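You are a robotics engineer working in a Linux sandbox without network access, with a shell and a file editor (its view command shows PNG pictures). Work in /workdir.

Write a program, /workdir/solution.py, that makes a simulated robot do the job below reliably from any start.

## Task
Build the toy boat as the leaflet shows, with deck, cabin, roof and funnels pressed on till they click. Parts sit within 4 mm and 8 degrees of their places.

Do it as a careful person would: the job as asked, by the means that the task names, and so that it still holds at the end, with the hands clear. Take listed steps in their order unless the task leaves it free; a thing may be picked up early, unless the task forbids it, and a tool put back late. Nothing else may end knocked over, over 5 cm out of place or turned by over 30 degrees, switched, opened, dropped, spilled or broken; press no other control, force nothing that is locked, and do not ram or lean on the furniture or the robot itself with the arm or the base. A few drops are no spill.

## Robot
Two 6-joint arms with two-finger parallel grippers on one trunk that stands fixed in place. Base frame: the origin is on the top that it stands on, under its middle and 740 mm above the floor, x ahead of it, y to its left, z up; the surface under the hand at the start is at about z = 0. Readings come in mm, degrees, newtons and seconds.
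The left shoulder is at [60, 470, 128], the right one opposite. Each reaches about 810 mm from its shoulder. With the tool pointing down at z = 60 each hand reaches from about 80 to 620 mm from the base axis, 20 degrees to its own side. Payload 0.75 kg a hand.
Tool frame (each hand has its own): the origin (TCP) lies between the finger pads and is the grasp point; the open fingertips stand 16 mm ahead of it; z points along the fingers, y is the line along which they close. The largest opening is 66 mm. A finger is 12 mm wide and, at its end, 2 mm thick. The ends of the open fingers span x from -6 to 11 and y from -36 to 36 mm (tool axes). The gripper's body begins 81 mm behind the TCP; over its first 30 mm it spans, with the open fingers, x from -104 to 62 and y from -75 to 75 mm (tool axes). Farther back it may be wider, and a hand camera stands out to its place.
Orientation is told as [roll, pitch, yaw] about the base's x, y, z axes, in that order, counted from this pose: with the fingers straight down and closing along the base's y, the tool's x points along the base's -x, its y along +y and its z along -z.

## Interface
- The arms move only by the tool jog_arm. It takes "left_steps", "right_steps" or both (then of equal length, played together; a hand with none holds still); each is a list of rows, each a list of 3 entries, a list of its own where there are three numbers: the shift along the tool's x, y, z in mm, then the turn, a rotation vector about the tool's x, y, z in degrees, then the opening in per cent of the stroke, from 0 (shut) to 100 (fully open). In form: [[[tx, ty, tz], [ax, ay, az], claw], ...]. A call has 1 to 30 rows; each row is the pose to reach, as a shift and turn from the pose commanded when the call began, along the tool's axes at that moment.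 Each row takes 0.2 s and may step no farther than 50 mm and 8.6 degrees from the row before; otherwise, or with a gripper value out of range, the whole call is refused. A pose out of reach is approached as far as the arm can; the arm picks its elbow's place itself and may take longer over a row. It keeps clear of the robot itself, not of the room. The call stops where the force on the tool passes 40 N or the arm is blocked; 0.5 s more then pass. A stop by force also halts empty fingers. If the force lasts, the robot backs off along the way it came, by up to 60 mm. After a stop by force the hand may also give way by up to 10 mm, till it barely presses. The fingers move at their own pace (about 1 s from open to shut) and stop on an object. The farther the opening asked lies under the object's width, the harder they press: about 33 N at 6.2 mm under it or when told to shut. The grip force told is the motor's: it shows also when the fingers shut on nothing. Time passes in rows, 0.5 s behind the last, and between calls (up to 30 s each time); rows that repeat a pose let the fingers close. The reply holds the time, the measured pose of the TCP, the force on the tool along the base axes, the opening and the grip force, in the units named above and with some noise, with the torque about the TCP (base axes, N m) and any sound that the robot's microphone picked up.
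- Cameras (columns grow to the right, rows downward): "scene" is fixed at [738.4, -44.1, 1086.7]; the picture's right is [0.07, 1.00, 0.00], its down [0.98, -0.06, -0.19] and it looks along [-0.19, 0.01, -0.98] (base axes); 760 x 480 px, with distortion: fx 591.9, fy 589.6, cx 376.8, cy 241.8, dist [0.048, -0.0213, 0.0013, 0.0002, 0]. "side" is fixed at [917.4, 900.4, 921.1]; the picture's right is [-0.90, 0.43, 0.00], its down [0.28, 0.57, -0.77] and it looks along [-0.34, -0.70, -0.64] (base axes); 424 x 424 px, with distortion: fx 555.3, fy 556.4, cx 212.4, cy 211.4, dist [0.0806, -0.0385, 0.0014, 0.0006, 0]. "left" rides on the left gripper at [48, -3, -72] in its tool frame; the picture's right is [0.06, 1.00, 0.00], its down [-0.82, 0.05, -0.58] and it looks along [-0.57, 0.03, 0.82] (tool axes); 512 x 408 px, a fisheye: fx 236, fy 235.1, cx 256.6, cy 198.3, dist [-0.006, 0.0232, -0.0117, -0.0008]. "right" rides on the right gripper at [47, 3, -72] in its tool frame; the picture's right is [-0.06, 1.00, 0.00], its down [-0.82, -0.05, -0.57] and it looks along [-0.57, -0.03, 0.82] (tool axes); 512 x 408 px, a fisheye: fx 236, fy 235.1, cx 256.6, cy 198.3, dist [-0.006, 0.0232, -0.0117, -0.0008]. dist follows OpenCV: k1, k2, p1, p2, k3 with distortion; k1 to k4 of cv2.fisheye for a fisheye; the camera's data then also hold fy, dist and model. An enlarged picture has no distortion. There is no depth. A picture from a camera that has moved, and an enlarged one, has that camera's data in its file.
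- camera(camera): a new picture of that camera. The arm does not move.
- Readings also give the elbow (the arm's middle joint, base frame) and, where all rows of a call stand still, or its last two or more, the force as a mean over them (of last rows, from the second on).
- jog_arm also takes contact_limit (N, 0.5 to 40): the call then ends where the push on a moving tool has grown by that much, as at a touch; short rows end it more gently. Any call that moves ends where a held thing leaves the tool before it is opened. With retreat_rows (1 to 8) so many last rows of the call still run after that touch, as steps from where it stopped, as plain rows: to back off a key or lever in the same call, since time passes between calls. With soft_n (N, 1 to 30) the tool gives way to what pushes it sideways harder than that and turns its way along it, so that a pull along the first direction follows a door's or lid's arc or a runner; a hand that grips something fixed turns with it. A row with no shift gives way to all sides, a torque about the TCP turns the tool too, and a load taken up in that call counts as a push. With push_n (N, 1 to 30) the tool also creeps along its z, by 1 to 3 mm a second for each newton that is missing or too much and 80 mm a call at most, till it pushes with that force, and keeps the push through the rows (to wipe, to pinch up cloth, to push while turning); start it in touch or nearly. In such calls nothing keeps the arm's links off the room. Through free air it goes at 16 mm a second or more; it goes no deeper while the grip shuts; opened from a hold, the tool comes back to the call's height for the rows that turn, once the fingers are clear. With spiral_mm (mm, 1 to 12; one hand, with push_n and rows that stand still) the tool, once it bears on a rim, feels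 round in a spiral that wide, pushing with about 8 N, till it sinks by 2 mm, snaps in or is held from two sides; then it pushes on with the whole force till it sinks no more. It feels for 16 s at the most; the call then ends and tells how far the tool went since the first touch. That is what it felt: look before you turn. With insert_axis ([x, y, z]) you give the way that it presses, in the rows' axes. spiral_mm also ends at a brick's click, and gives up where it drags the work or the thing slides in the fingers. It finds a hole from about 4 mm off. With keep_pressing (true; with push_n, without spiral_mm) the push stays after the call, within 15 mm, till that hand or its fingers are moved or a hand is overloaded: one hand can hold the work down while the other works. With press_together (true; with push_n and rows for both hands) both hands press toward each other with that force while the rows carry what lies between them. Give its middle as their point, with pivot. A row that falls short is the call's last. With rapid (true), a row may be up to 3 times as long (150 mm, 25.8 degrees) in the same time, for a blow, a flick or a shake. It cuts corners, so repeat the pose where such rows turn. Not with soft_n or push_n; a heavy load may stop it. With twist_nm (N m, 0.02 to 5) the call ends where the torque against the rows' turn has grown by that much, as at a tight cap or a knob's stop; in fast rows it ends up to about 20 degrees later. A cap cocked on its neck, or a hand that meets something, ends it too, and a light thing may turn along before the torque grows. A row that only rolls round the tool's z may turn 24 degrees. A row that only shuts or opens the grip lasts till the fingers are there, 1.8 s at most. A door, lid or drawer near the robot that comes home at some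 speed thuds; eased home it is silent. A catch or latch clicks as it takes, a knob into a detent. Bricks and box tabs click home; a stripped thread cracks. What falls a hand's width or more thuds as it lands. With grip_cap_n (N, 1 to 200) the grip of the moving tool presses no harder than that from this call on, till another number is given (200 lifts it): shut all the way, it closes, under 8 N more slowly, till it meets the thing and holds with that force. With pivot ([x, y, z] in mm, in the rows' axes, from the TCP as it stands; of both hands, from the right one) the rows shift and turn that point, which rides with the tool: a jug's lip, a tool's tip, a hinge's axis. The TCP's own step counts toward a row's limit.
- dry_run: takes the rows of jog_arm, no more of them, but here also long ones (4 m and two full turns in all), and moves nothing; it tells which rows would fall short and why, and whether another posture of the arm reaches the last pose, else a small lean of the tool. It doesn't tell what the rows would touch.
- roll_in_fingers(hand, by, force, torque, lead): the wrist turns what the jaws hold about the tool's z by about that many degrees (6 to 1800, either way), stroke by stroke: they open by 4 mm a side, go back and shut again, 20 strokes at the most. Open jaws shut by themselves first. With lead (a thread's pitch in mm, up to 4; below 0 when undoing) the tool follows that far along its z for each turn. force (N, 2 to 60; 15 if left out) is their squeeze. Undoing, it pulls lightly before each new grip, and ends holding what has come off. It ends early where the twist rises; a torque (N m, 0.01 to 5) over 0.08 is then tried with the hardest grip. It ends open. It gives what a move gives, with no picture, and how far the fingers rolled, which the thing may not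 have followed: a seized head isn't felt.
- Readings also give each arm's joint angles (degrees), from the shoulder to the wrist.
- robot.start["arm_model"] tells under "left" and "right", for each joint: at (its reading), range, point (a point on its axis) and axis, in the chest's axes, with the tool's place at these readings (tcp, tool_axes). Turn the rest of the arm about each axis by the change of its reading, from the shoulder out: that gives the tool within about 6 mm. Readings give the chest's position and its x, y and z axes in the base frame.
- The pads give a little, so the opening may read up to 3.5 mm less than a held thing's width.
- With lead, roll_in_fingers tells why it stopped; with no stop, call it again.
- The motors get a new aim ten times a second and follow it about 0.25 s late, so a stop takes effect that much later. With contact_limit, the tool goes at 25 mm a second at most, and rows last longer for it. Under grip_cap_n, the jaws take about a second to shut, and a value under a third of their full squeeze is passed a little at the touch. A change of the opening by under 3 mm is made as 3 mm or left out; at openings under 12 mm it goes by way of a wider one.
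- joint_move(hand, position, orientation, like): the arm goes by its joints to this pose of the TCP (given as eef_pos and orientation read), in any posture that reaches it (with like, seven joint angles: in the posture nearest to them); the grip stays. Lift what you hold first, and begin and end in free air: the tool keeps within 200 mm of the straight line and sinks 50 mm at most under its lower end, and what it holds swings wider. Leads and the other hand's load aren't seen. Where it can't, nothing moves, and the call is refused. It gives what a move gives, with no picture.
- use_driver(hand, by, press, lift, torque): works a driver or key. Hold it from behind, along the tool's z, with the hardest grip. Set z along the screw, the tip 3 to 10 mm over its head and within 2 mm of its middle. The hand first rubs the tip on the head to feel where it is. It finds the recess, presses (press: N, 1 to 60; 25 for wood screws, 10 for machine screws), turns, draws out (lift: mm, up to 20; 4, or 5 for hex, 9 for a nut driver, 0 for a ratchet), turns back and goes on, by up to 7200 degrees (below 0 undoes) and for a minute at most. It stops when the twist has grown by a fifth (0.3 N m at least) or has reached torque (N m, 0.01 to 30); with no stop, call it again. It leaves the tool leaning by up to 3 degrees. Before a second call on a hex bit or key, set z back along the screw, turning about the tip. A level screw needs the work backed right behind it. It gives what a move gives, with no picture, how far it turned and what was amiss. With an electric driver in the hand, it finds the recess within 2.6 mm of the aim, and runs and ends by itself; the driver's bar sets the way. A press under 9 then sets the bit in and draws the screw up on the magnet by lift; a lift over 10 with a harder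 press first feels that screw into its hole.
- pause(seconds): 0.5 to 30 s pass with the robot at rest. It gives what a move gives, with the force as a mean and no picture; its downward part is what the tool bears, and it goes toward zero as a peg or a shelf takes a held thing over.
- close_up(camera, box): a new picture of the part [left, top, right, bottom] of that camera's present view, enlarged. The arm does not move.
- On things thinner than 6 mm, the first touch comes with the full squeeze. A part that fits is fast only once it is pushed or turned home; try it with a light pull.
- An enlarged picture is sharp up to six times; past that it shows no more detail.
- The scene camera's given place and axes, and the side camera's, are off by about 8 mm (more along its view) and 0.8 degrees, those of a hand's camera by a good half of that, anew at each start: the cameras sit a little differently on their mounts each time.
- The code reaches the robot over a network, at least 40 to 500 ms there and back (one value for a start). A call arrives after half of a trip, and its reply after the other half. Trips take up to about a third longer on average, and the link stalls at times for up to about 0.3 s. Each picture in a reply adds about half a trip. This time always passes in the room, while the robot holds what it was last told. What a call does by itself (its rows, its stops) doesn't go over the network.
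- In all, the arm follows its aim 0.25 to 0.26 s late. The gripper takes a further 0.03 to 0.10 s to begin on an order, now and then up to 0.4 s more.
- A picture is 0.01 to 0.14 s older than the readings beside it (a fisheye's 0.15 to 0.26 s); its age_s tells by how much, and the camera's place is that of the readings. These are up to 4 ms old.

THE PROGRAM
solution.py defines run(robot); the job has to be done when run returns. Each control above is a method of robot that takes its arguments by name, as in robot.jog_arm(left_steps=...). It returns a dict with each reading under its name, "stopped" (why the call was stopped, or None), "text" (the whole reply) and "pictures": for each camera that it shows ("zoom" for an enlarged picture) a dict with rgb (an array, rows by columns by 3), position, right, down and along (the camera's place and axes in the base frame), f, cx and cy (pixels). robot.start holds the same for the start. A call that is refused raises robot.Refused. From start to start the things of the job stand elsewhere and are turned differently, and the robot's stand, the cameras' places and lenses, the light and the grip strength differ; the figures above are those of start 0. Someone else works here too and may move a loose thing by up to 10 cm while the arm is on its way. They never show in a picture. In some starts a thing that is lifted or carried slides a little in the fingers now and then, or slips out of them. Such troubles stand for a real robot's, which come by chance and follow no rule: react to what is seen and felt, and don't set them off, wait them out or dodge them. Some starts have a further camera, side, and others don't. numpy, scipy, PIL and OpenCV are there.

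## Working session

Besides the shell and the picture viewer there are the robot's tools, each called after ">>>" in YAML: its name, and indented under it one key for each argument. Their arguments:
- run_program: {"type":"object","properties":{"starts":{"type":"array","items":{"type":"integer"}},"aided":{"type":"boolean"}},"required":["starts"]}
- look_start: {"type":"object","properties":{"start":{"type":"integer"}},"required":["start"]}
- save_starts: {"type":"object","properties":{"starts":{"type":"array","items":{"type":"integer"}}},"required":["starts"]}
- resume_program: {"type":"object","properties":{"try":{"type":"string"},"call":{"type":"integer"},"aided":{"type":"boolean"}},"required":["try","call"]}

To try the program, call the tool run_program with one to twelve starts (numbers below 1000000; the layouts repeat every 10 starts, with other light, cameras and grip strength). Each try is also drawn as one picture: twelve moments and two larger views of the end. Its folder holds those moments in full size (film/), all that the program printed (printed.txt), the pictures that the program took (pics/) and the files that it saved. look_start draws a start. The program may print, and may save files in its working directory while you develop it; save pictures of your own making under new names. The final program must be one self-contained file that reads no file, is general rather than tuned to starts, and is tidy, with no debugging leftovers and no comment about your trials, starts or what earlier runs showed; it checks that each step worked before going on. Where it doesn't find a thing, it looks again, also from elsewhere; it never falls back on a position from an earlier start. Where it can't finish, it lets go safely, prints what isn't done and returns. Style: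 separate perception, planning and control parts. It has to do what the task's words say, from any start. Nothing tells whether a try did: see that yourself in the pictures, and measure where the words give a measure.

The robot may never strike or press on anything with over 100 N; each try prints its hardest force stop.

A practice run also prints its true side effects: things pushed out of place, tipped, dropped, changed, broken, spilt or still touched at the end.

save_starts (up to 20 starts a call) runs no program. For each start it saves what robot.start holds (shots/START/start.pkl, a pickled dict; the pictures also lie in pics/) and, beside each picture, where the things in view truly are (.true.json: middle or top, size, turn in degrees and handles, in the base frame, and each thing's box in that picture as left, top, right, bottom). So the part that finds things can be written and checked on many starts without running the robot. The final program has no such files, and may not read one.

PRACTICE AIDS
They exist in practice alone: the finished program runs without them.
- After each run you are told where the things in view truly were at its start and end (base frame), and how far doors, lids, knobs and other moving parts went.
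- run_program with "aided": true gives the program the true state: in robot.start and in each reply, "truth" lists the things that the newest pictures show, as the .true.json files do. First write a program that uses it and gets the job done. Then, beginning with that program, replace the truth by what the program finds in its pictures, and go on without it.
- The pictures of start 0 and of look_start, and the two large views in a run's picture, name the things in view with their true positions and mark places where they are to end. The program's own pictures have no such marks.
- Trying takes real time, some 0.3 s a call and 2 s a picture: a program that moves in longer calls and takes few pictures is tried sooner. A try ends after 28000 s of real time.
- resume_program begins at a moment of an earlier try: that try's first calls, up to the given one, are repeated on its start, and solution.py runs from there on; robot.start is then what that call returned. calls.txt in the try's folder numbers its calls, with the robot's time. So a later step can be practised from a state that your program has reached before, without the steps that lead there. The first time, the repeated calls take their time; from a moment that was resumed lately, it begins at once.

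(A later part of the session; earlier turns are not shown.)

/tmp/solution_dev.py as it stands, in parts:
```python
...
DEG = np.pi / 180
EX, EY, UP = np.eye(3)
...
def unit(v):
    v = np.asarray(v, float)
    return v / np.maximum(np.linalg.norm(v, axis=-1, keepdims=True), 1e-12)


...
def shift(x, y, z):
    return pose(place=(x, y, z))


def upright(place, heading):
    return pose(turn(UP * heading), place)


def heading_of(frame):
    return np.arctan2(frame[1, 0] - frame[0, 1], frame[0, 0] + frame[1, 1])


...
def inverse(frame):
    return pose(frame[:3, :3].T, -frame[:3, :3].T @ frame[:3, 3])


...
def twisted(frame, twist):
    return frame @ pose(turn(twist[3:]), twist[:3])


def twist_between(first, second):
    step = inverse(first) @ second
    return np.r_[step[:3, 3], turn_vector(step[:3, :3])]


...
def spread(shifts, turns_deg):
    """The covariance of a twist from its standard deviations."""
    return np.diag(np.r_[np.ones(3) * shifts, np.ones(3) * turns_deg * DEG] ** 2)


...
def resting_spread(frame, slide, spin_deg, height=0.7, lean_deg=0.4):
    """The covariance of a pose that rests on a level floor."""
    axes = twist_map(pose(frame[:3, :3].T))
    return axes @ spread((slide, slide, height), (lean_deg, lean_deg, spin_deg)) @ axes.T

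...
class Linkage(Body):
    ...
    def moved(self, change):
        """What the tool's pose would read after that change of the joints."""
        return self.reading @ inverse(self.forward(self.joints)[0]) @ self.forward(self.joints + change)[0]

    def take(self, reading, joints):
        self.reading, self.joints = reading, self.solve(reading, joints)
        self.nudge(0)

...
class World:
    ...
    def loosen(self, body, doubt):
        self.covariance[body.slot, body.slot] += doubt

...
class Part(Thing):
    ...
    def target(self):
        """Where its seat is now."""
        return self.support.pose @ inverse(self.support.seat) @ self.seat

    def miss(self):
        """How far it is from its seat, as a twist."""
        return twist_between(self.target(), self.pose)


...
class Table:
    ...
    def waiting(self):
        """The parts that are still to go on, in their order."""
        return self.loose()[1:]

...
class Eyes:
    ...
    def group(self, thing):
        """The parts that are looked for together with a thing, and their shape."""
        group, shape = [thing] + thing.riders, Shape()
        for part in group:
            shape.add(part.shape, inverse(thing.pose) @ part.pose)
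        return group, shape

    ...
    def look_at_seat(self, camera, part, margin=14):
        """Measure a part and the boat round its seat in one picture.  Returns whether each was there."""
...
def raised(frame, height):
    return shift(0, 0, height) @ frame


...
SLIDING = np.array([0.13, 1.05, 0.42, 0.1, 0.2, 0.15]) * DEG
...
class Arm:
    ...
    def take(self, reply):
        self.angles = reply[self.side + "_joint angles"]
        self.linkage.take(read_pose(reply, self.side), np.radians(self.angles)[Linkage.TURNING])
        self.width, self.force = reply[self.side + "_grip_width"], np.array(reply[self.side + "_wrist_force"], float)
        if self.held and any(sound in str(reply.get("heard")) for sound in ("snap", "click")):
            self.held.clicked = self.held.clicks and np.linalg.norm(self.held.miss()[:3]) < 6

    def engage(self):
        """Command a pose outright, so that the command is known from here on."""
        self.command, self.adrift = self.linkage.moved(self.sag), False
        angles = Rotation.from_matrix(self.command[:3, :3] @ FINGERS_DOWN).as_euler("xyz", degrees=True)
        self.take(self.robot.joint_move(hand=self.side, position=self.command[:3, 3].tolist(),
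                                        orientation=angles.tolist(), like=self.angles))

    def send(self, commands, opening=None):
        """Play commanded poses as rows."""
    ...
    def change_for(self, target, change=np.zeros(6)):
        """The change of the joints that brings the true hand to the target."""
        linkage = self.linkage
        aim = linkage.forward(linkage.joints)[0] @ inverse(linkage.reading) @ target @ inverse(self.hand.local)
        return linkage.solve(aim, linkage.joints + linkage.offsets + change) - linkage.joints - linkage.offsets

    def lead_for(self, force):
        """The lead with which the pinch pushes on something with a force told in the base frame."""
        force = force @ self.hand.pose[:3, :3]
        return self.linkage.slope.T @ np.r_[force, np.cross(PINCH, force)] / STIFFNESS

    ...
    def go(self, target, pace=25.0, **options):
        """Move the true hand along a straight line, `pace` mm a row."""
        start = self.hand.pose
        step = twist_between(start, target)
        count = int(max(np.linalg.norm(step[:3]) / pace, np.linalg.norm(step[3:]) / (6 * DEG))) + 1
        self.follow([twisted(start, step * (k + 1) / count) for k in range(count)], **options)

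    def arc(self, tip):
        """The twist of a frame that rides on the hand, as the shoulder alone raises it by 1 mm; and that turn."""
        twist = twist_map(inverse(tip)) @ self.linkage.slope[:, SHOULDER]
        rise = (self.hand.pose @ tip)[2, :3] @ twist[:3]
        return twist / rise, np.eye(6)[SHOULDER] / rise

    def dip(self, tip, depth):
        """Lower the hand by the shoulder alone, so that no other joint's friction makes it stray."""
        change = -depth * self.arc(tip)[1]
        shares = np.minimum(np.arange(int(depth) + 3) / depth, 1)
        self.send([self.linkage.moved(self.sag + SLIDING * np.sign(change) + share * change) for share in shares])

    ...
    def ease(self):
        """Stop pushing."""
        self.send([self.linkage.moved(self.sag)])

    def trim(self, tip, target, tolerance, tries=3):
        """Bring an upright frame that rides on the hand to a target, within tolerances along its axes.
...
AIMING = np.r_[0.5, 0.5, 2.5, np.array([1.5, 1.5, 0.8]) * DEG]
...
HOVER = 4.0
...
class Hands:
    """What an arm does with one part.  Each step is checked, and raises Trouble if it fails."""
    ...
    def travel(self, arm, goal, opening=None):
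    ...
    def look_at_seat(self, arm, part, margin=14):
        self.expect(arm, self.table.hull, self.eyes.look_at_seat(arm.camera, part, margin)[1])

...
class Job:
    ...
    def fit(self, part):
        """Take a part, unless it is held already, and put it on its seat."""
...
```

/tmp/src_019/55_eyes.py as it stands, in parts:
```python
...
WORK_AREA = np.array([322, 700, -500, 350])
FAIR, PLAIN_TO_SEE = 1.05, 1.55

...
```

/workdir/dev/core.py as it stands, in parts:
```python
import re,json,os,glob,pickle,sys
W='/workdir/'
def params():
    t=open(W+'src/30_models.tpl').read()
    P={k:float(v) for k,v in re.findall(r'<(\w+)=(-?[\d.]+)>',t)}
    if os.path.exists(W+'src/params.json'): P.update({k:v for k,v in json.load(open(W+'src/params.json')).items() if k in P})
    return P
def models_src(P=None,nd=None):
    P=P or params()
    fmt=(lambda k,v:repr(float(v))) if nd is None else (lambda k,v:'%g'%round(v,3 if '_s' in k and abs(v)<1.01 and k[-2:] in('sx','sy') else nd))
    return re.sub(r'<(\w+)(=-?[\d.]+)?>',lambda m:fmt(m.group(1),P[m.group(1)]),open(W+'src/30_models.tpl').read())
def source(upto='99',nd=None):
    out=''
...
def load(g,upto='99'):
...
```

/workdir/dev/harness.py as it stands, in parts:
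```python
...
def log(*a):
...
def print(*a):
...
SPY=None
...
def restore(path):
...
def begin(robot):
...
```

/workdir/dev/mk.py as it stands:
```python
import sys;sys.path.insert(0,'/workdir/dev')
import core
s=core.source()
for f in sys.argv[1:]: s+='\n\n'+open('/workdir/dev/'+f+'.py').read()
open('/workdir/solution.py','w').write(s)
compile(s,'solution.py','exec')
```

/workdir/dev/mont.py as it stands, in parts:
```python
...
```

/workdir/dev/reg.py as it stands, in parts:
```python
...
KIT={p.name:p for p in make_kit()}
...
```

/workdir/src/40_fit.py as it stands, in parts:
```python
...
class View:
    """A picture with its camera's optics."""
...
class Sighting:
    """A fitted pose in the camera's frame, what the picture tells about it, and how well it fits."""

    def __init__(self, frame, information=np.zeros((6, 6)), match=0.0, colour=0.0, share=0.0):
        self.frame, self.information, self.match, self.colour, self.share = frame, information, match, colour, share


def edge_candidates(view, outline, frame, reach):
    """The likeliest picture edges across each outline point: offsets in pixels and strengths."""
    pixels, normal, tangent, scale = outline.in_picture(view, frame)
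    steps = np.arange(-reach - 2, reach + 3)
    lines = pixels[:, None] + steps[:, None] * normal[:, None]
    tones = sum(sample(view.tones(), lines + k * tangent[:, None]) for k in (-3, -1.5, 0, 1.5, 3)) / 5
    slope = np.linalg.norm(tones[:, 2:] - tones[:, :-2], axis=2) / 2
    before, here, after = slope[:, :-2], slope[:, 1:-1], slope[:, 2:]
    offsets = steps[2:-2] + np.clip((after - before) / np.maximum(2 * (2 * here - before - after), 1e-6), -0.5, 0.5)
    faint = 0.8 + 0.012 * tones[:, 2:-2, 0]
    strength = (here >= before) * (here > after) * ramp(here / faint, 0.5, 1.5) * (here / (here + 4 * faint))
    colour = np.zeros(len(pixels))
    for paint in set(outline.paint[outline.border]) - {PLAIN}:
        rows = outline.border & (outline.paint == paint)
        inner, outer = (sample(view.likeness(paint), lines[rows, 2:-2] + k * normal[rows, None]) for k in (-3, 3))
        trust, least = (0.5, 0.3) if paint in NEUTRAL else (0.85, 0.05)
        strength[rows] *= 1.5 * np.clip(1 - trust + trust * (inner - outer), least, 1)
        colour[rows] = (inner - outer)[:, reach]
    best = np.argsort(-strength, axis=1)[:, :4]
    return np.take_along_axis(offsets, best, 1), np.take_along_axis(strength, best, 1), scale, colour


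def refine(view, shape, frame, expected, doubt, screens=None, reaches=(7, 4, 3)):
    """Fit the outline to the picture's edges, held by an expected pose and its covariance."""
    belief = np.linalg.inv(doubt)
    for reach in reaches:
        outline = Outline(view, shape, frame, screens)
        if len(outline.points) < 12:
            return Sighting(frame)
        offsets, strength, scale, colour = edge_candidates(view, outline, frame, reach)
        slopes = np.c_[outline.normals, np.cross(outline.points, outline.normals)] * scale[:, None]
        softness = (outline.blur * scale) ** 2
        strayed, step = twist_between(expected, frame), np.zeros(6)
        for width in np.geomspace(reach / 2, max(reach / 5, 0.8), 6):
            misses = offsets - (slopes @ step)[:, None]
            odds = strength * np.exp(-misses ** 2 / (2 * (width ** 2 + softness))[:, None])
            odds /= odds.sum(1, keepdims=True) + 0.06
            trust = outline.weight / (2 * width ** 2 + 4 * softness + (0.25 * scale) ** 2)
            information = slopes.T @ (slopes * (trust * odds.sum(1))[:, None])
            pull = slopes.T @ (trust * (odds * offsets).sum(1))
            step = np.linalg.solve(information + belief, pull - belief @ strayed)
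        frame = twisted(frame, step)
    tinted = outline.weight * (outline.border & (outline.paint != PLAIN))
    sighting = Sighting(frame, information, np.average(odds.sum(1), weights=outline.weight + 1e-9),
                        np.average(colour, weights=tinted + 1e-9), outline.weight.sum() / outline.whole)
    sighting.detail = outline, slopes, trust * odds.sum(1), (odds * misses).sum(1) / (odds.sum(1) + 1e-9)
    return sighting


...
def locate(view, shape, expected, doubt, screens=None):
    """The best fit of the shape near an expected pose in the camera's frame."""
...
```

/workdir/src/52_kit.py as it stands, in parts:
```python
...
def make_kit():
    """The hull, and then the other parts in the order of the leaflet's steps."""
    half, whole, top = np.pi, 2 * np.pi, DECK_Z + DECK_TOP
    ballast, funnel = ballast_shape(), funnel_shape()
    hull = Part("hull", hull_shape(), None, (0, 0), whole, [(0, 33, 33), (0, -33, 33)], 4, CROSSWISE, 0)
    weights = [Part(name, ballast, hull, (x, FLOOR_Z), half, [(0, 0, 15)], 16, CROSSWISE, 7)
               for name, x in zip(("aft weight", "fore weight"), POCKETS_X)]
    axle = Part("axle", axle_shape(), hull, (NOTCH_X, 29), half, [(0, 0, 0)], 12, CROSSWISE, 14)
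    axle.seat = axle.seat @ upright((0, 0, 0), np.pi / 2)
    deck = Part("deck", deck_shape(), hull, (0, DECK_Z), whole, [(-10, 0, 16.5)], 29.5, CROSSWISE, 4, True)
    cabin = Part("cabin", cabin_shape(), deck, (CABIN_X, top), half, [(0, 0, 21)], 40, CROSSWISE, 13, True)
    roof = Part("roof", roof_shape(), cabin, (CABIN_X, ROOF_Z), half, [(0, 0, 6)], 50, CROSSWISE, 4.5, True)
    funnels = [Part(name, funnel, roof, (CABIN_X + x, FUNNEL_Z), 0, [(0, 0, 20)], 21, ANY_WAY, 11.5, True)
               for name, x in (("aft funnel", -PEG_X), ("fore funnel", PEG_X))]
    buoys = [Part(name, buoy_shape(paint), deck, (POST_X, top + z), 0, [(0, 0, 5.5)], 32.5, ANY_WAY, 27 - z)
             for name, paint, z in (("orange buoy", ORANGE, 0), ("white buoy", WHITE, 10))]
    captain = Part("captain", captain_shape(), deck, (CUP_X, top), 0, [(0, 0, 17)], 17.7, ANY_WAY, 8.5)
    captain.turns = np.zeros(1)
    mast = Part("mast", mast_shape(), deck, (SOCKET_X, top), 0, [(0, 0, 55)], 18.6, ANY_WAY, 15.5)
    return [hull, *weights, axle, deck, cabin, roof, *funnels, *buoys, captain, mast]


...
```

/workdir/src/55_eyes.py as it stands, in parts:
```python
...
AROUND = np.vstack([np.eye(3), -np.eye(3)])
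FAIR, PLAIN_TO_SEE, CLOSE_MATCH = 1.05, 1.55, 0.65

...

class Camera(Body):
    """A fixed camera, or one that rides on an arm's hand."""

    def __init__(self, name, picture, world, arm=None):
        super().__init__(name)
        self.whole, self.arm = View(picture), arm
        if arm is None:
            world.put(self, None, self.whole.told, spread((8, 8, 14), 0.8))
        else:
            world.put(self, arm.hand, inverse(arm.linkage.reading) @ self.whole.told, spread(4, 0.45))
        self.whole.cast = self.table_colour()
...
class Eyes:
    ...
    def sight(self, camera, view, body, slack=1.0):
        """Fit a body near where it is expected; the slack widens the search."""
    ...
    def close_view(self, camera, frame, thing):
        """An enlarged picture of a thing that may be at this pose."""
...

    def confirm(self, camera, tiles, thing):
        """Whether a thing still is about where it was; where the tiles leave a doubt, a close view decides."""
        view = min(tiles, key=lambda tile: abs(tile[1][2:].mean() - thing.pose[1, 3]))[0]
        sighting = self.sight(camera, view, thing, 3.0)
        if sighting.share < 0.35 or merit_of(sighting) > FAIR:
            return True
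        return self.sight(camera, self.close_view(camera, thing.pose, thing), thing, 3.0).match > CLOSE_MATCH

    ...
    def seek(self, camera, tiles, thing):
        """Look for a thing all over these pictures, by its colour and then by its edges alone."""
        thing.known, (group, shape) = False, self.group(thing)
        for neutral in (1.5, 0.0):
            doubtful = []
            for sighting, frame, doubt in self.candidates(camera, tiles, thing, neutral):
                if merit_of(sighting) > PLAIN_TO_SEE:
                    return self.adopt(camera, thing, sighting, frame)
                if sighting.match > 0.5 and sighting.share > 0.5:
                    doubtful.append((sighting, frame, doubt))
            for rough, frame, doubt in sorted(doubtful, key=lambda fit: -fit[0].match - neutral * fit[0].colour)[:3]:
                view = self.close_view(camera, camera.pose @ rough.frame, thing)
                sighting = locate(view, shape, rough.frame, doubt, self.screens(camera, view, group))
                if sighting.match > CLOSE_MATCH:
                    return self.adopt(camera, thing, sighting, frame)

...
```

>>> run_program:
  starts: [1,2,11]

```text
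start 1: the program ran to its end; ended at 60 s after 47 calls; force stops 0; side effects: none; picture: runs/024_start1/film.png
truly, at the start (base frame, mm): boat hull middle [479.0, -74.0, 20.0], turned 115.0 degrees; ballast weight middle [602.0, -302.0, 15.0], turned -170.0 degrees; ballast weight middle [594.0, -252.0, 15.0], turned -170.0 degrees; paddle wheel axle middle [479.0, -294.0, 31.0], turned -170.0 degrees; boat mast middle [397.0, 260.0, 51.0], turned 95.0 degrees; toy captain middle [452.0, 265.0, 25.0], turned 95.0 degrees; orange lifebuoy middle [515.0, 262.0, 9.0], turned 95.0 degrees; white lifebuoy middle [579.0, 267.0, 9.0], turned 95.0 degrees; boat deck middle [527.0, -394.0, 22.0], turned -170.0 degrees; boat cabin middle [581.0, 160.0, 24.0], turned 95.0 degrees; cabin roof middle [501.0, 154.0, 15.0], turned 95.0 degrees; boat funnel middle [408.0, 121.0, 22.0], turned 95.0 degrees; boat funnel middle [404.0, 179.0, 22.0], turned 95.0 degrees; boat leaflet middle [193.0, 72.0, 133.0], turned 89.0 degrees; small red t-shirt middle [204.0, -254.0, 11.0], its own corners (two of the hem, then the upper outer ends) [[95.0, -281.0, 12.0], [95.0, -207.0, 8.0], [174.0, -188.0, 9.0], [176.0, -319.0, 11.0]], the middle of its top edge [92.0, -259.0, 8.0], 27% lying open; deck parts tray middle [523.0, -342.0, 7.0], turned 100.0 degrees
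truly, at the end (base frame, mm): boat hull middle [479.0, -74.0, 20.0], turned 115.0 degrees; ballast weight middle [602.0, -302.0, 15.0], turned -170.0 degrees; ballast weight middle [594.0, -252.0, 15.0], turned -170.0 degrees; paddle wheel axle middle [479.0, -294.0, 31.0], turned -170.0 degrees; boat mast middle [397.0, 260.0, 51.0], turned 95.0 degrees; toy captain middle [452.0, 265.0, 25.0], turned 95.0 degrees; orange lifebuoy middle [515.0, 262.0, 9.0], turned 95.0 degrees; white lifebuoy middle [579.0, 267.0, 9.0], turned 95.0 degrees; boat deck middle [527.0, -394.0, 22.0], turned -170.0 degrees; boat cabin middle [581.0, 160.0, 24.0], turned 95.0 degrees; cabin roof middle [501.0, 154.0, 15.0], turned 95.0 degrees; boat funnel middle [408.0, 121.0, 22.0], turned 95.0 degrees; boat funnel middle [404.0, 179.0, 22.0], turned 95.0 degrees; deck parts tray middle [523.0, -342.0, 7.0], turned 100.0 degrees; small red t-shirt middle [204.0, -254.0, 11.0], its own corners (two of the hem, then the upper outer ends) [[95.0, -281.0, 12.0], [95.0, -207.0, 8.0], [174.0, -188.0, 9.0], [176.0, -319.0, 11.0]], the middle of its top edge [92.0, -259.0, 8.0], 27% lying open; cabin parts tray middle [492.0, 198.0, 9.0], turned 95.0 degrees
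47 missing [] 47

start 2: the program ran to its end; ended at 38 s after 45 calls; force stops 0; side effects: none; picture: runs/024_start2/film.png
truly, at the start (base frame, mm): boat hull middle [480.0, -78.0, 20.0], turned 77.0 degrees; ballast weight middle [605.0, -308.0, 15.0], turned 175.0 degrees; ballast weight middle [609.0, -258.0, 15.0], turned 175.0 degrees; paddle wheel axle middle [488.0, -268.0, 31.0], turned 175.0 degrees; boat mast middle [418.0, 259.0, 51.0], turned 88.0 degrees; toy captain middle [473.0, 257.0, 25.0], turned 88.0 degrees; orange lifebuoy middle [536.0, 248.0, 9.0], turned 88.0 degrees; white lifebuoy middle [600.0, 246.0, 9.0], turned 88.0 degrees; boat deck middle [508.0, -377.0, 22.0], turned 175.0 degrees; boat cabin middle [590.0, 139.0, 24.0], turned 88.0 degrees; cabin roof middle [510.0, 141.0, 15.0], turned 88.0 degrees; boat funnel middle [414.0, 119.0, 22.0], turned 88.0 degrees; boat funnel middle [416.0, 177.0, 22.0], turned 88.0 degrees; boat leaflet middle [193.0, 76.0, 133.0], turned 99.0 degrees; small red t-shirt middle [204.0, -254.0, 11.0], its own corners (two of the hem, then the upper outer ends) [[95.0, -281.0, 12.0], [95.0, -207.0, 8.0], [174.0, -188.0, 9.0], [176.0, -319.0, 11.0]], the middle of its top edge [92.0, -259.0, 8.0], 27% lying open; cabin parts tray middle [506.0, 186.0, 9.0], turned 88.0 degrees
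truly, at the end (base frame, mm): boat hull middle [480.0, -78.0, 20.0], turned 77.0 degrees; ballast weight middle [605.0, -308.0, 15.0], turned 175.0 degrees; ballast weight middle [609.0, -258.0, 15.0], turned 175.0 degrees; paddle wheel axle middle [488.0, -268.0, 31.0], turned 175.0 degrees; boat mast middle [418.0, 259.0, 51.0], turned 88.0 degrees; toy captain middle [473.0, 257.0, 25.0], turned 88.0 degrees; orange lifebuoy middle [536.0, 248.0, 9.0], turned 88.0 degrees; white lifebuoy middle [600.0, 246.0, 9.0], turned 88.0 degrees; boat deck middle [508.0, -377.0, 22.0], turned 175.0 degrees; boat cabin middle [590.0, 139.0, 24.0], turned 88.0 degrees; cabin roof middle [510.0, 141.0, 15.0], turned 88.0 degrees; boat funnel middle [414.0, 119.0, 22.0], turned 88.0 degrees; boat funnel middle [416.0, 177.0, 22.0], turned 88.0 degrees; deck parts tray middle [518.0, -326.0, 7.0], turned 85.0 degrees; small red t-shirt middle [204.0, -254.0, 11.0], its own corners (two of the hem, then the upper outer ends) [[95.0, -281.0, 12.0], [95.0, -207.0, 8.0], [174.0, -188.0, 9.0], [176.0, -319.0, 11.0]], the middle of its top edge [92.0, -259.0, 8.0], 27% lying open; cabin parts tray middle [506.0, 186.0, 9.0], turned 88.0 degrees
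solution.py:704: RuntimeWarning: invalid value encountered in sqrt
  extent = np.sqrt(np.linalg.eigvalsh(np.cov(template.pixels.T))[0])
45 missing [] 45

start 11: the program ran to its end; ended at 57 s after 47 calls; force stops 0; side effects: none; picture: runs/024_start11/film.png
truly, at the start (base frame, mm): boat hull middle [479.0, -74.0, 20.0], turned 115.0 degrees; ballast weight middle [602.0, -302.0, 15.0], turned -170.0 degrees; ballast weight middle [594.0, -252.0, 15.0], turned -170.0 degrees; paddle wheel axle middle [479.0, -294.0, 31.0], turned -170.0 degrees; boat mast middle [397.0, 260.0, 51.0], turned 95.0 degrees; toy captain middle [452.0, 265.0, 25.0], turned 95.0 degrees; orange lifebuoy middle [515.0, 262.0, 9.0], turned 95.0 degrees; white lifebuoy middle [579.0, 267.0, 9.0], turned 95.0 degrees; boat deck middle [527.0, -394.0, 22.0], turned -170.0 degrees; boat cabin middle [581.0, 160.0, 24.0], turned 95.0 degrees; cabin roof middle [501.0, 154.0, 15.0], turned 95.0 degrees; boat funnel middle [408.0, 121.0, 22.0], turned 95.0 degrees; boat funnel middle [404.0, 179.0, 22.0], turned 95.0 degrees; boat leaflet middle [193.0, 72.0, 133.0], turned 89.0 degrees; small red t-shirt middle [204.0, -254.0, 11.0], its own corners (two of the hem, then the upper outer ends) [[95.0, -281.0, 12.0], [95.0, -207.0, 8.0], [174.0, -188.0, 9.0], [176.0, -319.0, 11.0]], the middle of its top edge [92.0, -259.0, 8.0], 27% lying open; cabin parts tray middle [492.0, 198.0, 9.0], turned 95.0 degrees
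truly, at the end (base frame, mm): boat hull middle [479.0, -74.0, 20.0], turned 115.0 degrees; ballast weight middle [602.0, -302.0, 15.0], turned -170.0 degrees; ballast weight middle [594.0, -252.0, 15.0], turned -170.0 degrees; paddle wheel axle middle [479.0, -294.0, 31.0], turned -170.0 degrees; boat mast middle [397.0, 260.0, 51.0], turned 95.0 degrees; toy captain middle [452.0, 265.0, 25.0], turned 95.0 degrees; orange lifebuoy middle [515.0, 262.0, 9.0], turned 95.0 degrees; white lifebuoy middle [579.0, 267.0, 9.0], turned 95.0 degrees; boat deck middle [527.0, -394.0, 22.0], turned -170.0 degrees; boat cabin middle [581.0, 160.0, 24.0], turned 95.0 degrees; cabin roof middle [501.0, 154.0, 15.0], turned 95.0 degrees; boat funnel middle [408.0, 121.0, 22.0], turned 95.0 degrees; boat funnel middle [404.0, 179.0, 22.0], turned 95.0 degrees; deck parts tray middle [523.0, -342.0, 7.0], turned 100.0 degrees; small red t-shirt middle [204.0, -254.0, 11.0], its own corners (two of the hem, then the upper outer ends) [[95.0, -281.0, 12.0], [95.0, -207.0, 8.0], [174.0, -188.0, 9.0], [176.0, -319.0, 11.0]], the middle of its top edge [92.0, -259.0, 8.0], 27% lying open; cabin parts tray middle [492.0, 198.0, 9.0], turned 95.0 degrees
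47 missing [] 47
```

```bash
cd /workdir && sed -i 's/extent = np.sqrt(np.linalg.eigvalsh(np.cov(template.pixels.T))\[0\])/extent = np.sqrt(max(np.linalg.eigvalsh(np.cov(template.pixels.T))[0], 1))/' src/40_fit.py && cat > dev/t_conf.py <<'E'
from reg import *
import collections
small=['aft weight','aft funnel','orange buoy','white buoy','captain','mast','cabin']
T=collections.defaultdict(list);F=collections.defaultdict(list)
for run in sorted(glob.glob('runs/024*')):
  for cam,name,pic,cast,eye,P in pickle.load(open(run+'/close.pkl','rb')):
    if cam!=sys.argv[1]: continue
    v=View(pic,cast);fit=lambda n,f:locate(v,KIT[n].shape,inverse(eye)@f,resting_spread(f,4,6,2.5,1))
    s=fit(name,P);T[name.replace('fore','aft')].append('%.2f/%.2f'%(s.match,s.colour))
    if name in('hull','deck'): continue
    for n in small:
        if KIT[n].shape.skin.shape==KIT[name].shape.skin.shape and n[-4:]==name[-4:] and 'buoy' not in n or n==name: continue
        for dx in(0,-8):
            f=upright((P[0,3]+dx,P[1,3]+dx,4),heading_of(P));s=fit(n,f);F[n].append((round(s.match,2),round(s.colour,2),name[-6:]))
for n in T: print(n,*T[n],'| false',*['%.2f/%.2f %s'%x for x in sorted(F[n])[::-1][:6]])
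E
(python dev/t_conf.py scene >/tmp/a.txt 2>&1 & python dev/t_conf.py side > /tmp/b.txt 2>&1; wait); cat /tmp/a.txt; echo; cat /tmp/b.txt
```

```text
hull 0.89/0.55 0.89/0.75 0.90/0.78 | false
aft weight 0.85/0.66 0.85/0.64 0.89/0.73 | false 0.55/0.08 cabin 0.55/0.08 cabin 0.55/0.05 cabin 0.55/0.05 cabin 0.52/0.00 axle 0.52/-0.06 cabin
axle 0.87/0.85 0.88/0.92 0.90/0.88 | false
deck 0.91/0.91 0.88/0.99 0.92/0.95 | false
cabin 0.85/0.52 0.83/0.50 0.85/0.47 | false 0.51/-0.00 roof 0.51/-0.00 roof 0.46/-0.00 roof 0.45/-0.00 roof 0.43/-0.00 roof 0.42/-0.00 roof
roof 0.89/1.00 0.88/1.00 0.87/1.00 | false
aft funnel 0.88/0.79 0.86/0.61 0.86/0.85 0.88/0.70 0.89/0.87 0.87/0.87 | false 0.47/0.00 aptain 0.47/0.00 aptain 0.41/0.27 e buoy 0.41/0.27 e buoy 0.40/0.09 axle 0.40/0.01 weight
orange buoy 0.93/0.97 0.93/0.96 0.94/0.97 | false 0.58/0.00 e buoy 0.58/0.00 e buoy 0.58/0.00 e buoy 0.57/0.00 e buoy 0.57/0.00 e buoy 0.57/0.00 e buoy
white buoy 0.83/0.49 0.84/0.49 0.86/0.57 | false 0.89/-0.00 e buoy 0.89/-0.00 e buoy 0.88/-0.00 e buoy 0.88/-0.00 e buoy 0.87/-0.00 e buoy 0.87/-0.00 e buoy
captain 0.89/0.68 0.89/0.67 0.89/0.75 | false 0.67/-0.00 funnel 0.66/-0.00 funnel 0.65/-0.01 funnel 0.65/-0.01 funnel 0.61/-0.00 funnel 0.60/-0.00 funnel
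mast 0.75/0.55 0.75/0.56 0.76/0.61 | false 0.47/0.00 e buoy 0.42/0.00 e buoy 0.41/0.00 e buoy 0.40/0.00 e buoy 0.38/0.00 funnel 0.36/0.00 funnel

hull 0.87/0.95 0.88/0.93 0.85/0.77 | false
aft weight 0.86/0.81 0.78/0.90 0.78/0.83 | false 0.73/0.22 aptain 0.73/0.00 axle 0.71/0.00 axle 0.66/0.16 funnel 0.64/0.11 funnel 0.62/0.45 cabin
axle 0.82/0.88 0.85/0.94 0.83/0.91 | false
deck 0.88/0.91 0.84/0.94 0.86/0.95 | false
cabin 0.83/0.38 0.87/0.33 0.88/0.38 | false 0.60/-0.01 axle 0.60/-0.06 roof 0.59/-0.03 roof 0.55/-0.05 roof 0.50/-0.00 axle 0.50/0.00 axle
roof 0.87/1.00 0.89/1.00 0.87/1.00 | false
aft funnel 0.88/0.84 0.84/0.60 0.88/0.76 0.87/0.55 0.86/0.34 0.86/0.46 | false 0.70/-0.00 e buoy 0.68/0.00 e buoy 0.67/-0.01 e buoy 0.59/0.10 e buoy 0.59/0.01 e buoy 0.57/0.00 aptain
orange buoy 0.91/0.80 0.92/0.69 0.94/0.89 | false 0.66/0.00 e buoy 0.66/0.00 e buoy 0.62/0.00 e buoy 0.62/0.00 e buoy 0.60/0.00 e buoy 0.60/0.00 e buoy
white buoy 0.85/0.63 0.84/0.58 0.88/0.64 | false 0.90/-0.02 e buoy 0.90/-0.02 e buoy 0.89/-0.01 e buoy 0.89/-0.01 e buoy 0.88/-0.00 e buoy 0.62/-0.01 axle
captain 0.87/0.56 0.86/0.57 0.88/0.65 | false 0.69/0.12 funnel 0.68/0.12 funnel 0.68/0.10 funnel 0.68/0.01 e buoy 0.67/0.11 funnel 0.63/-0.12 funnel
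mast 0.85/0.78 0.80/0.73 0.76/0.55 | false 0.36/0.00 aptain 0.36/0.00 aptain 0.35/0.00 funnel 0.34/0.00 funnel 0.31/0.00 funnel 0.30/0.00 weight
```

```bash
cd /workdir && python - <<'E'
def sub(f,a,b):
    s=open(f).read();assert s.count(a)==1,(f,a,s.count(a));open(f,'w').write(s.replace(a,b))
f='src/40_fit.py'
sub(f,'''    """A fitted pose in the camera's frame, what the picture tells about it, and how well it fits."""

    def __init__(self, frame, information=np.zeros((6, 6)), match=0.0, colour=0.0, share=0.0):
        self.frame, self.information, self.match, self.colour, self.share = frame, information, match, colour, share
''','''    """A fitted pose in the camera's frame, what the picture tells about it, and how well it fits.

    match: how much of the outline lies on edges; share: how much of the outline is in view
    tint: how well the paint suits inside the outline; colour: how much better than outside it
    """

    def __init__(self, frame, information=np.zeros((6, 6)), match=0.0, share=0.0, tint=0.0, colour=0.0):
        self.frame, self.information = frame, information
        self.match, self.share, self.tint, self.colour = match, share, tint, colour
''')
sub(f,"    colour = np.zeros(len(pixels))\n","    paints = np.tile([1.0, 0.0], (len(pixels), 1))\n")
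sub(f,"        colour[rows] = (inner - outer)[:, reach]\n","        paints[rows] = np.c_[inner[:, reach], (inner - outer)[:, reach]]\n")
sub(f,"np.take_along_axis(strength, best, 1), scale, colour","np.take_along_axis(strength, best, 1), scale, paints")
sub(f,"offsets, strength, scale, colour = edge","offsets, strength, scale, paints = edge")
sub(f,'''    sighting = Sighting(frame, information, np.average(odds.sum(1), weights=outline.weight + 1e-9),
                        np.average(colour, weights=tinted + 1e-9), outline.weight.sum() / outline.whole)
''','''    sighting = Sighting(frame, information, np.average(odds.sum(1), weights=outline.weight + 1e-9),
                        outline.weight.sum() / outline.whole, *np.average(paints, 0, tinted + 1e-9))
''')
E
sed -i 's/s.colour/s.tint/g' dev/t_conf.py
(python dev/t_conf.py scene >/tmp/a.txt 2>&1 & python dev/t_conf.py side > /tmp/b.txt 2>&1; wait); cat /tmp/a.txt; echo; cat /tmp/b.txt
```

```text
hull 0.89/0.55 0.89/0.75 0.90/0.78 | false
aft weight 0.85/0.71 0.85/0.76 0.89/0.74 | false 0.55/0.44 cabin 0.55/0.44 cabin 0.55/0.43 cabin 0.55/0.43 cabin 0.52/0.22 cabin 0.52/0.00 axle
axle 0.87/0.92 0.88/0.97 0.90/0.89 | false
deck 0.91/1.00 0.88/1.00 0.92/0.95 | false
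cabin 0.85/0.52 0.83/0.50 0.85/0.47 | false 0.51/0.00 roof 0.51/0.00 roof 0.46/0.00 roof 0.45/0.00 roof 0.43/0.00 roof 0.42/0.00 roof
roof 0.89/1.00 0.88/1.00 0.87/1.00 | false
aft funnel 0.88/0.79 0.86/0.61 0.86/0.85 0.88/0.70 0.89/0.87 0.87/0.87 | false 0.47/0.00 aptain 0.47/0.00 aptain 0.41/0.32 e buoy 0.41/0.32 e buoy 0.40/0.13 axle 0.40/0.07 weight
orange buoy 0.93/0.99 0.93/0.99 0.94/0.99 | false 0.58/0.00 e buoy 0.58/0.00 e buoy 0.58/0.00 e buoy 0.57/0.00 e buoy 0.57/0.00 e buoy 0.57/0.00 e buoy
white buoy 0.83/0.50 0.84/0.50 0.86/0.57 | false 0.89/0.00 e buoy 0.89/0.00 e buoy 0.88/0.00 e buoy 0.88/0.00 e buoy 0.87/0.00 e buoy 0.87/0.00 e buoy
captain 0.89/0.69 0.89/0.70 0.89/0.78 | false 0.67/0.01 funnel 0.66/0.02 funnel 0.65/0.07 funnel 0.65/0.07 funnel 0.61/0.00 funnel 0.60/0.04 funnel
mast 0.75/0.57 0.75/0.57 0.76/0.62 | false 0.47/0.00 e buoy 0.42/0.00 e buoy 0.41/0.00 e buoy 0.40/0.00 e buoy 0.38/0.00 funnel 0.36/0.00 funnel

hull 0.87/0.95 0.88/0.93 0.85/0.77 | false
aft weight 0.86/0.81 0.78/0.90 0.78/0.83 | false 0.73/0.26 aptain 0.73/0.00 axle 0.71/0.00 axle 0.66/0.21 funnel 0.64/0.15 funnel 0.62/0.82 cabin
axle 0.82/0.91 0.85/0.98 0.83/0.96 | false
deck 0.88/0.97 0.84/1.00 0.86/1.00 | false
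cabin 0.83/0.43 0.87/0.44 0.88/0.45 | false 0.60/0.00 roof 0.60/0.00 axle 0.59/0.02 roof 0.55/0.03 roof 0.50/0.00 axle 0.50/0.00 axle
roof 0.87/1.00 0.89/1.00 0.87/1.00 | false
aft funnel 0.88/0.84 0.84/0.85 0.88/0.76 0.87/0.84 0.86/0.34 0.86/0.46 | false 0.70/0.02 e buoy 0.68/0.00 e buoy 0.67/0.00 e buoy 0.59/0.10 e buoy 0.59/0.02 e buoy 0.57/0.00 aptain
orange buoy 0.91/0.93 0.92/0.83 0.94/0.93 | false 0.66/0.00 e buoy 0.66/0.00 e buoy 0.62/0.00 e buoy 0.62/0.00 e buoy 0.60/0.00 e buoy 0.60/0.00 e buoy
white buoy 0.85/0.65 0.84/0.65 0.88/0.71 | false 0.90/0.00 e buoy 0.90/0.00 e buoy 0.89/0.00 e buoy 0.89/0.00 e buoy 0.88/0.00 e buoy 0.62/0.00 axle
captain 0.87/0.63 0.86/0.66 0.88/0.71 | false 0.69/0.30 funnel 0.68/0.32 funnel 0.68/0.29 funnel 0.68/0.01 e buoy 0.67/0.30 funnel 0.63/0.00 funnel
mast 0.85/0.78 0.80/0.73 0.76/0.56 | false 0.36/0.00 aptain 0.36/0.00 aptain 0.35/0.00 funnel 0.34/0.00 funnel 0.31/0.00 funnel 0.30/0.00 weight
```

```bash
cd /workdir && python - <<'E'
import re,glob,collections
rows=collections.defaultdict(list)
for run in sorted(glob.glob('runs/019*')+glob.glob('runs/020*')):
    cur=None
    for l in open(run+'/log.txt'):
        m=re.match(r'\s+(\d+) (hover|dip|down|seen) (.*?) \[(.*?)\] \[(.*?)\] F \[(.*?)\]',l)
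        if m:
            v=[float(x) for x in m.group(4).split()];r=[float(x) for x in m.group(5).split()]
            if m.group(2)=='hover': cur=[];rows[m.group(3).split()[-1]].append(cur)
            cur.append(v+r)
for k,L in rows.items():
    print(k)
    for c in L:
        if len(c)==4 and (k=='weight' or len(L)<9): print('   hover %4.1f %4.1f %4.1f | dip %4.1f %4.1f %4.1f | down %4.1f %4.1f %4.1f | seen %4.1f %4.1f %4.1f  %4.1f %4.1f %4.1f'%(*c[0][:3],*c[1][:3],*c[2][:3],*c[3]))
E
```

```text
weight
   hover  0.2 -1.4 12.7 | dip  0.2  0.4  3.0 | down -0.3 -0.2 -0.7 | seen  0.0 -0.2 -0.7  -0.1  0.6  0.4
   hover -0.0 -1.3 12.0 | dip -0.9  0.5  6.6 | down  2.0 -0.4  2.7 | seen -0.4  0.0  3.1   1.6 10.1  0.2
   hover -0.4 -0.2  8.5 | dip -0.8 -0.6  7.0 | down -1.1  1.1 -0.2 | seen -1.1  0.9  0.5  -0.6  0.7 -0.2
   hover -0.1 -0.9 11.3 | dip -0.1 -1.2  6.9 | down  0.2 -2.6  6.3 | seen  0.3 -2.4  6.4  -1.2  0.2  0.2
   hover -0.1 -2.0 12.1 | dip -0.9 -1.4  6.5 | down -0.7 -1.7  6.2 | seen -0.5 -1.5  6.5  -0.6 -1.5 -0.2
   hover -0.1 -1.4 12.7 | dip -0.1 -0.1  3.7 | down  0.0  0.7 -0.4 | seen  0.1  0.8 -0.4   0.5  0.7 -0.0
   hover  1.2 -3.2 11.6 | dip  1.5 -4.3  7.3 | down  1.5 -2.9  6.9 | seen  1.5 -3.0  6.7  -1.0 -0.3 -0.1
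   hover  1.4 -1.1 13.5 | dip  2.0 -0.3  6.2 | down  2.4 -2.0  6.4 | seen  1.9 -1.4  6.5  -0.8 -0.4  0.4
   hover  0.4 -1.5 13.2 | dip  0.4 -1.4  6.5 | down  0.5 -2.1  6.4 | seen  0.5 -1.7  6.4  -0.5 -0.3 -0.6
   hover  0.4 -0.9 11.0 | dip -0.1  2.4  1.4 | down  0.3 -0.1  0.3 | seen  0.6 -0.3  0.2   0.4 -0.5 -0.2
   hover -0.0  2.2 12.3 | dip  0.3  1.8  6.6 | down -1.0  2.9  6.6 | seen -0.7  2.7  6.4   0.0  0.2  0.6
   hover -1.3  3.2 13.9 | dip -1.4  2.4  6.6 | down -1.7  2.6  6.4 | seen -1.3  2.7  6.4   0.9  0.1  0.3
   hover -0.2  0.6 11.6 | dip  0.2 -0.8  2.8 | down -0.1 -0.8 -0.4 | seen  0.1 -0.4 -0.3   0.4 -0.1 -0.1
   hover  0.2  0.6  8.7 | dip -0.1  1.6  6.3 | down -0.4  1.0 -0.8 | seen  0.1  0.9 -0.7   0.6  0.5  0.4
   hover -0.2 -0.5 11.5 | dip -1.0 -0.1  6.4 | down -0.1 -1.5  6.4 | seen -0.4 -1.1  6.4   0.1 -0.3  0.6
   hover  0.7 -2.4 12.6 | dip  0.3 -2.4  6.4 | down  0.5 -2.6  6.3 | seen  0.3 -2.3  6.5  -0.2 -0.2  0.4
   hover  0.7 -1.7 11.4 | dip -0.1 -1.2  6.8 | down  0.2 -1.9  6.2 | seen  0.2 -2.0  6.4   0.2 -0.2  0.4
   hover  0.1 -1.0  9.1 | dip  0.3 -1.5  7.5 | down  0.7 -2.3  7.3 | seen  0.5 -2.0  6.4  -0.8 -0.3 -0.1
   hover  0.2 -1.1 11.1 | dip -0.2 -1.4  6.7 | down  0.3 -2.1  6.4 | seen -0.0 -1.7  6.4  -0.6 -0.3 -0.1
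   hover  1.7 -2.2 11.8 | dip  1.5 -1.3  6.2 | down  1.7 -1.7  5.9 | seen  1.5 -1.5  6.1  -0.4 -0.2  0.2
   hover  0.4 -0.5 11.0 | dip  0.2 -0.0  4.0 | down  0.2  0.1 -0.3 | seen  0.2  0.1 -0.4   0.2 -0.1  0.2
axle
   hover  0.4  0.2 17.2 | dip -0.4  0.2 11.5 | down -1.4 -0.7  0.2 | seen -1.1 -0.3  0.2   0.1  0.1 -0.1
   hover -0.6 -0.2 17.6 | dip  0.2  0.2  8.7 | down  0.5 -0.0  0.0 | seen  0.3  0.0  0.0  -0.0 -0.0 -0.1
   hover  0.9  1.5 18.3 | dip -2.4  0.5  7.8 | down -0.5 -0.4 -0.1 | seen -0.0 -0.3  0.0   0.1  0.0  0.1
deck
   hover  0.3 -0.4 10.2 | dip  0.1  0.2  1.8 | down  0.2 -0.1  2.1 | seen  0.2 -0.2  2.0  -0.4 -0.3 -0.2
   hover  1.4 -0.3  6.8 | dip  1.5 -0.1  2.8 | down  1.4  0.8  1.4 | seen -1.9  1.0  1.9  -0.2 -0.5  0.0
   hover  0.4 -0.9  9.8 | dip  0.2  0.4  1.4 | down  0.4  0.4  1.3 | seen  0.4  0.1  1.5  -0.1 -0.4  0.0
cabin
   hover -0.5  0.6 19.0 | dip  0.9  0.3  8.9 | down  0.2  0.8  1.3 | seen -0.0  0.3  1.2   0.1 -0.1 -0.0
   hover  0.0  0.4 17.3 | dip  0.4 -0.3 10.4 | down  0.4  0.3  1.0 | seen -0.1 -0.1  1.1  -0.0  0.2 -0.2
   hover -0.4 -0.3 18.6 | dip  0.3  0.6 11.0 | down  0.7  0.3  1.4 | seen  0.2 -0.0  1.2   0.4 -0.2 -0.0
roof
   hover -0.4  0.4  9.5 | dip -0.2  0.5  4.9 | down  0.2  0.7  1.0 | seen  1.1  0.3  1.0   0.1 -0.1 -0.1
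   hover -0.7 -0.2 10.1 | dip -0.6 -0.3  3.4 | down -0.1 -0.5  0.8 | seen  0.8 -0.3  0.9   0.0 -0.2 -0.2
   hover  0.7  0.4  8.6 | dip  1.4  0.4  2.1 | down -0.5  0.3  1.0 | seen  0.6  0.2  1.0   0.2 -0.1 -0.0
funnel
   hover -0.3 -0.0 14.2 | dip -0.3 -0.0  9.1 | down -0.2  0.1  0.7 | seen -0.3 -0.6  0.6  -0.2  0.2 -0.2
   hover -0.5  0.3 16.2 | dip -0.7  0.5  5.5 | down -0.5  0.1  0.4 | seen -0.4  0.0  0.3  -0.2  0.1 -0.1
   hover  0.1 -0.2 17.1 | dip  0.7  1.3  1.8 | down  0.3  0.4  0.8 | seen -0.1 -0.2  0.8  -0.1  0.0  0.1
   hover -0.4 -1.3 18.0 | dip -1.4 -2.1 10.8 | down -1.7 -2.7 11.0 | seen -1.4 -2.7 11.1  -1.1  0.8 -0.0
   hover  0.2  0.3 16.9 | dip  0.4  0.1  7.7 | down -0.1 -0.3  0.1 | seen -0.1 -0.1  0.3   0.1 -0.2  0.1
   hover  1.2  1.7 14.7 | dip  1.1  1.8 11.2 | down  0.1 -0.5  0.3 | seen -0.6 -0.6  0.5  -0.1  0.0  0.2
   hover -0.9 -0.7 14.5 | dip -1.4 -1.2  4.8 | down -0.6 -1.6  0.3 | seen  0.1  0.6  0.4   0.4 -0.0 -0.1
buoy
   hover  0.5  0.4 29.4 | dip -1.2  0.1 20.4 | down -0.4 -0.5  1.3 | seen  0.2 -0.2  0.9  -0.7 -0.1 -0.2
   hover  0.3  0.1 19.6 | dip -0.9 -0.6 11.8 | down  0.9 -0.6  0.8 | seen  1.1  0.2  0.7   1.9 -1.2 -0.4
   hover  0.4  0.0 28.9 | dip  1.0  0.5 24.1 | down -1.5 -0.6  2.0 | seen -1.3 -0.8  1.3  -1.5 -0.4 -0.1
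   hover  0.9 -0.2 22.3 | dip -0.2  0.5 12.1 | down  0.3  0.5  2.3 | seen  0.8  0.8  1.7   1.4 -1.8  0.1
   hover -1.0 -0.7 28.9 | dip -1.1  1.0 22.9 | down -0.1  1.0  0.4 | seen  0.0  0.7  0.6  -0.9 -0.0  0.1
   hover  1.3 -1.5 22.0 | dip  0.6 -1.0 13.2 | down -0.4 -0.5  1.0 | seen  0.1 -0.3  1.0   0.2 -0.6  0.0
captain
   hover -0.0 -0.2 12.3 | dip  0.6 -0.2  7.3 | down -0.4  0.1  0.3 | seen -0.6  0.4  0.2  -0.0  0.3  0.1
   hover -0.4 -0.5 13.2 | dip  1.3 -0.5  3.0 | down -0.2  0.1  0.0 | seen -1.2  0.6 -0.1   0.2  0.3 -0.1
   hover -0.4  0.3 12.8 | dip  0.9  0.7  2.1 | down -0.3  0.8  0.0 | seen -1.1  0.9 -0.1   0.0  0.1 -0.2
mast
   hover -0.6  0.0 19.8 | dip -0.4  0.5  9.8 | down -1.0  0.4 -0.7 | seen -0.8  0.2 -0.7   0.2  0.1  0.0
   hover  0.1 -0.0 18.6 | dip -0.1  1.4 10.0 | down -0.7  0.9 -1.0 | seen -0.8 -0.2 -1.1   0.2 -0.0 -0.2
   hover  0.0 -0.2 19.6 | dip  0.1  1.0 10.1 | down -0.4  0.5 -0.9 | seen -0.4 -0.1 -0.5  -0.0  0.0  0.1
```

```bash
cd /workdir && python - <<'E'
def sub(f,a,b):
    s=open(f).read();assert s.count(a)==1,(f,a,s.count(a));open(f,'w').write(s.replace(a,b))
f='src/55_eyes.py'
sub(f,"FAIR, PLAIN_TO_SEE, CLOSE_MATCH = 1.05, 1.55, 0.65","FAIR, PLAIN_TO_SEE = 1.05, 1.55")
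sub(f,'''

class Camera(Body):''','''

def recognised(sighting):
    """Whether a sighting in a close view does show the thing."""
    return sighting.tint > 0.3 and sighting.match > 0.72 - 0.15 * sighting.colour


class Camera(Body):''')
sub(f,"return self.sight(camera, self.close_view(camera, thing.pose, thing), thing, 3.0).match > CLOSE_MATCH","return recognised(self.sight(camera, self.close_view(camera, thing.pose, thing), thing, 3.0))")
sub(f,"if sighting.match > CLOSE_MATCH:","if recognised(sighting):")
E
cat dev/x_joint.py | head -20; grep -n "checkpoint\|-- take" runs/019_start28/log.txt | sed -n 8,24p | cut -c1-120; grep -n "checkpoint\|-- take" runs/019_start25/log.txt | sed -n 10,18p | cut -c1-120
```

```text
def run(robot):
    R=begin(robot);J=Job(R);arm=J.arms[0];out=[]
    for a in J.arms: a.engage();J.hands.park(a)
    def rec(tag,cmd=None):
        r=SPY.last;s=arm.side;arm.take(r);F=np.array(r[s+'_wrist_force']);T=np.array(r[s+'_torque'])*1000;Rr=arm.linkage.reading[:3,:3]
        tq=arm.linkage.slope.T@np.r_[F@Rr,T@Rr]
        out.append(dict(tag=tag,t=r['time_s'],pos=list(r[s+'_eef_pos']),ori=list(r[s+'_orientation']),ang=list(r[s+'_joint angles']),q=np.degrees(arm.linkage.joints).tolist(),lead=np.degrees(arm.lead()).tolist(),tq=(tq/1000).tolist(),F=F.tolist()))
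    for home in (tool_pose((440,-85,110),125*DEG,10*DEG),tool_pose((400,-250,110),60*DEG,10*DEG)):
        J.hands.travel(arm,home);arm.ease();arm.ease()
        for k in range(10): R.pause(seconds=.5);rec('pause')
        for k in range(25): arm.send([arm.command]);rec('zero1')
        for k in range(10): arm.send([arm.command]*20);rec('zero20')
        for k in range(25): arm.send([arm.command@shift(0,.01*(-1)**k,0)]);rec('tiny')
        for k in range(25): arm.send([arm.command@shift(.5*(-1)**k,0,0)]);rec('half')
        for k in range(10): R.pause(seconds=.5);rec('pause')
    json.dump(out,open('joint.json','w'))
55:-- take 86 white buoy [391.   -0.1   0.1] right t9 h70 cost0 open46
65:== checkpoint call 108 t 212.5 real 262 cpu 40
66:-- take 108 hull [515.5 -69.2   0.6] right t15 h87 cost0 open18
75:== checkpoint call 131 t 252.7 real 301 cpu 44
76:-- take 131 aft weight [ 592.5 -279.4    4. ] right t9 h-12 cost0 open30
125:== checkpoint call 179 t 343.4 real 380 cpu 49
126:-- take 179 fore weight [ 583.8 -328.9    4. ] right t9 h-12 cost0 open30
166:== checkpoint call 222 t 426.1 real 453 cpu 53
167:-- take 222 axle [ 471.7 -277.2   29.5] right t9 h-11 cost0 open26
188:== checkpoint call 251 t 480.1 real 497 cpu 57
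189:-- take 251 deck [ 478.8 -390.1   -1.1] right t-10 h-11 cost0 open43
215:== checkpoint call 284 t 541.4 real 550 cpu 61
216:-- take 284 cabin [587.1 137.9   3.9] left t39 h-93 cost0 open54
245:== checkpoint call 318 t 608.7 real 609 cpu 67
246:-- take 318 roof [506.8 143.5   3.9] left t35 h-93 cost0 open64
275:== checkpoint call 348 t 670.2 real 661 cpu 72
276:-- take 348 aft funnel [414.3 183.1   4. ] left t39 h-19 cost1 open35
57:-- take 112 hull [ 456.2 -103.    -6.2] right t12 h109 cost0 open18
66:== checkpoint call 135 t 240.5 real 297 cpu 42
67:-- take 135 aft weight [ 616.4 -284.8    4. ] right t10 h-4 cost0 open30
88:== checkpoint call 165 t 299.9 real 344 cpu 45
89:-- take 165 fore weight [ 601.8 -336.3    4. ] right t10 h-5 cost0 open30
119:== checkpoint call 202 t 367.2 real 405 cpu 49
120:-- take 202 axle [ 485.2 -296.2   28.8] right t10 h-6 cost0 open26
141:== checkpoint call 232 t 426.8 real 453 cpu 53
142:-- take 232 deck [ 499.4 -410.2   -7.1] right t1 h-5 cost0 open43
```

```bash
cd /workdir && cat > dev/x_spiral.py <<'E'
def run(robot):
    R=begin(robot);J=restore('/workdir/runs/019_start28/cp_131.pkl');H=J.hands;part=J.table.waiting()[0];hull=J.table.hull
    def seat(self,arm,stance):
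        self.travel(arm,raised(part.target(),part.depth+25)@inverse(part.local));self.look_at_seat(arm,part,80)
        for k,off in enumerate([(0,2),(0,-2),(2,0),(-1.5,1.5),(0,3),(1.5,-2)]*2):
            arm.go(raised(part.target(),part.depth+HOVER+.5)@inverse(part.local),4)
            if arm.adrift: arm.engage()
            self.world.loosen(part,spread(.3,.6));self.look_at_seat(arm,part)
            arm.trim(part.local,twisted(raised(part.target(),part.depth)@shift(*off,0),HOVER*arm.arc(part.local)[0]),AIMING)
            arm.dip(part.local,max(part.miss()[2]-part.depth,0)+2.5);m0=part.miss();h0=hull.pose;l0=part.local;t0=SPY.t
            if k<6:
                arm.ease()
                r=R.jog_arm(**{arm.side+'_steps':[[[0,0,0],[0,0,0],0]]*2},push_n=5,spiral_mm=4,insert_axis=(-UP@arm.linkage.reading[:3,:3]).tolist())
                arm.take(r);arm.command=arm.linkage.moved(arm.sag);arm.adrift=True;txt=r['text'];log(txt[:900])
            else:
                goal=part.target()@shift(*(-1.0*unit(m0[:2])),m0[2])
                change=arm.change_for(goal@inverse(part.local));down=np.sign(-arm.arc(part.local)[1])
                way=np.where(down!=0,down,np.tanh(change/(.1*DEG)));lead=arm.sag+arm.lead_for(-UP*3)+SLIDING*way
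                arm.send([arm.linkage.moved(lead+s*change) for s in np.r_[0,np.linspace(0,1,14),1]])
            m1=part.miss();f=arm.force;t1=SPY.t;self.world.loosen(part,spread(.5,1));self.look_at_seat(arm,part);m=part.miss();d=twist_between(h0,hull.pose);e=twist_between(l0,part.local)
            builtins.print('spiral' if k<6 else 'slide',m0[:3],m1[:3],m[:3],m[3:]/DEG,'F',f,'hull',d[:2],'slip',e[:3],e[3:]/DEG,'%.0fs'%(t1-t0))
        raise SystemExit
    Hands.seat=seat
    try: J.fit(part)
    except SystemExit: pass
E
python dev/mk.py harness x_spiral
```

```text
(no output)
```

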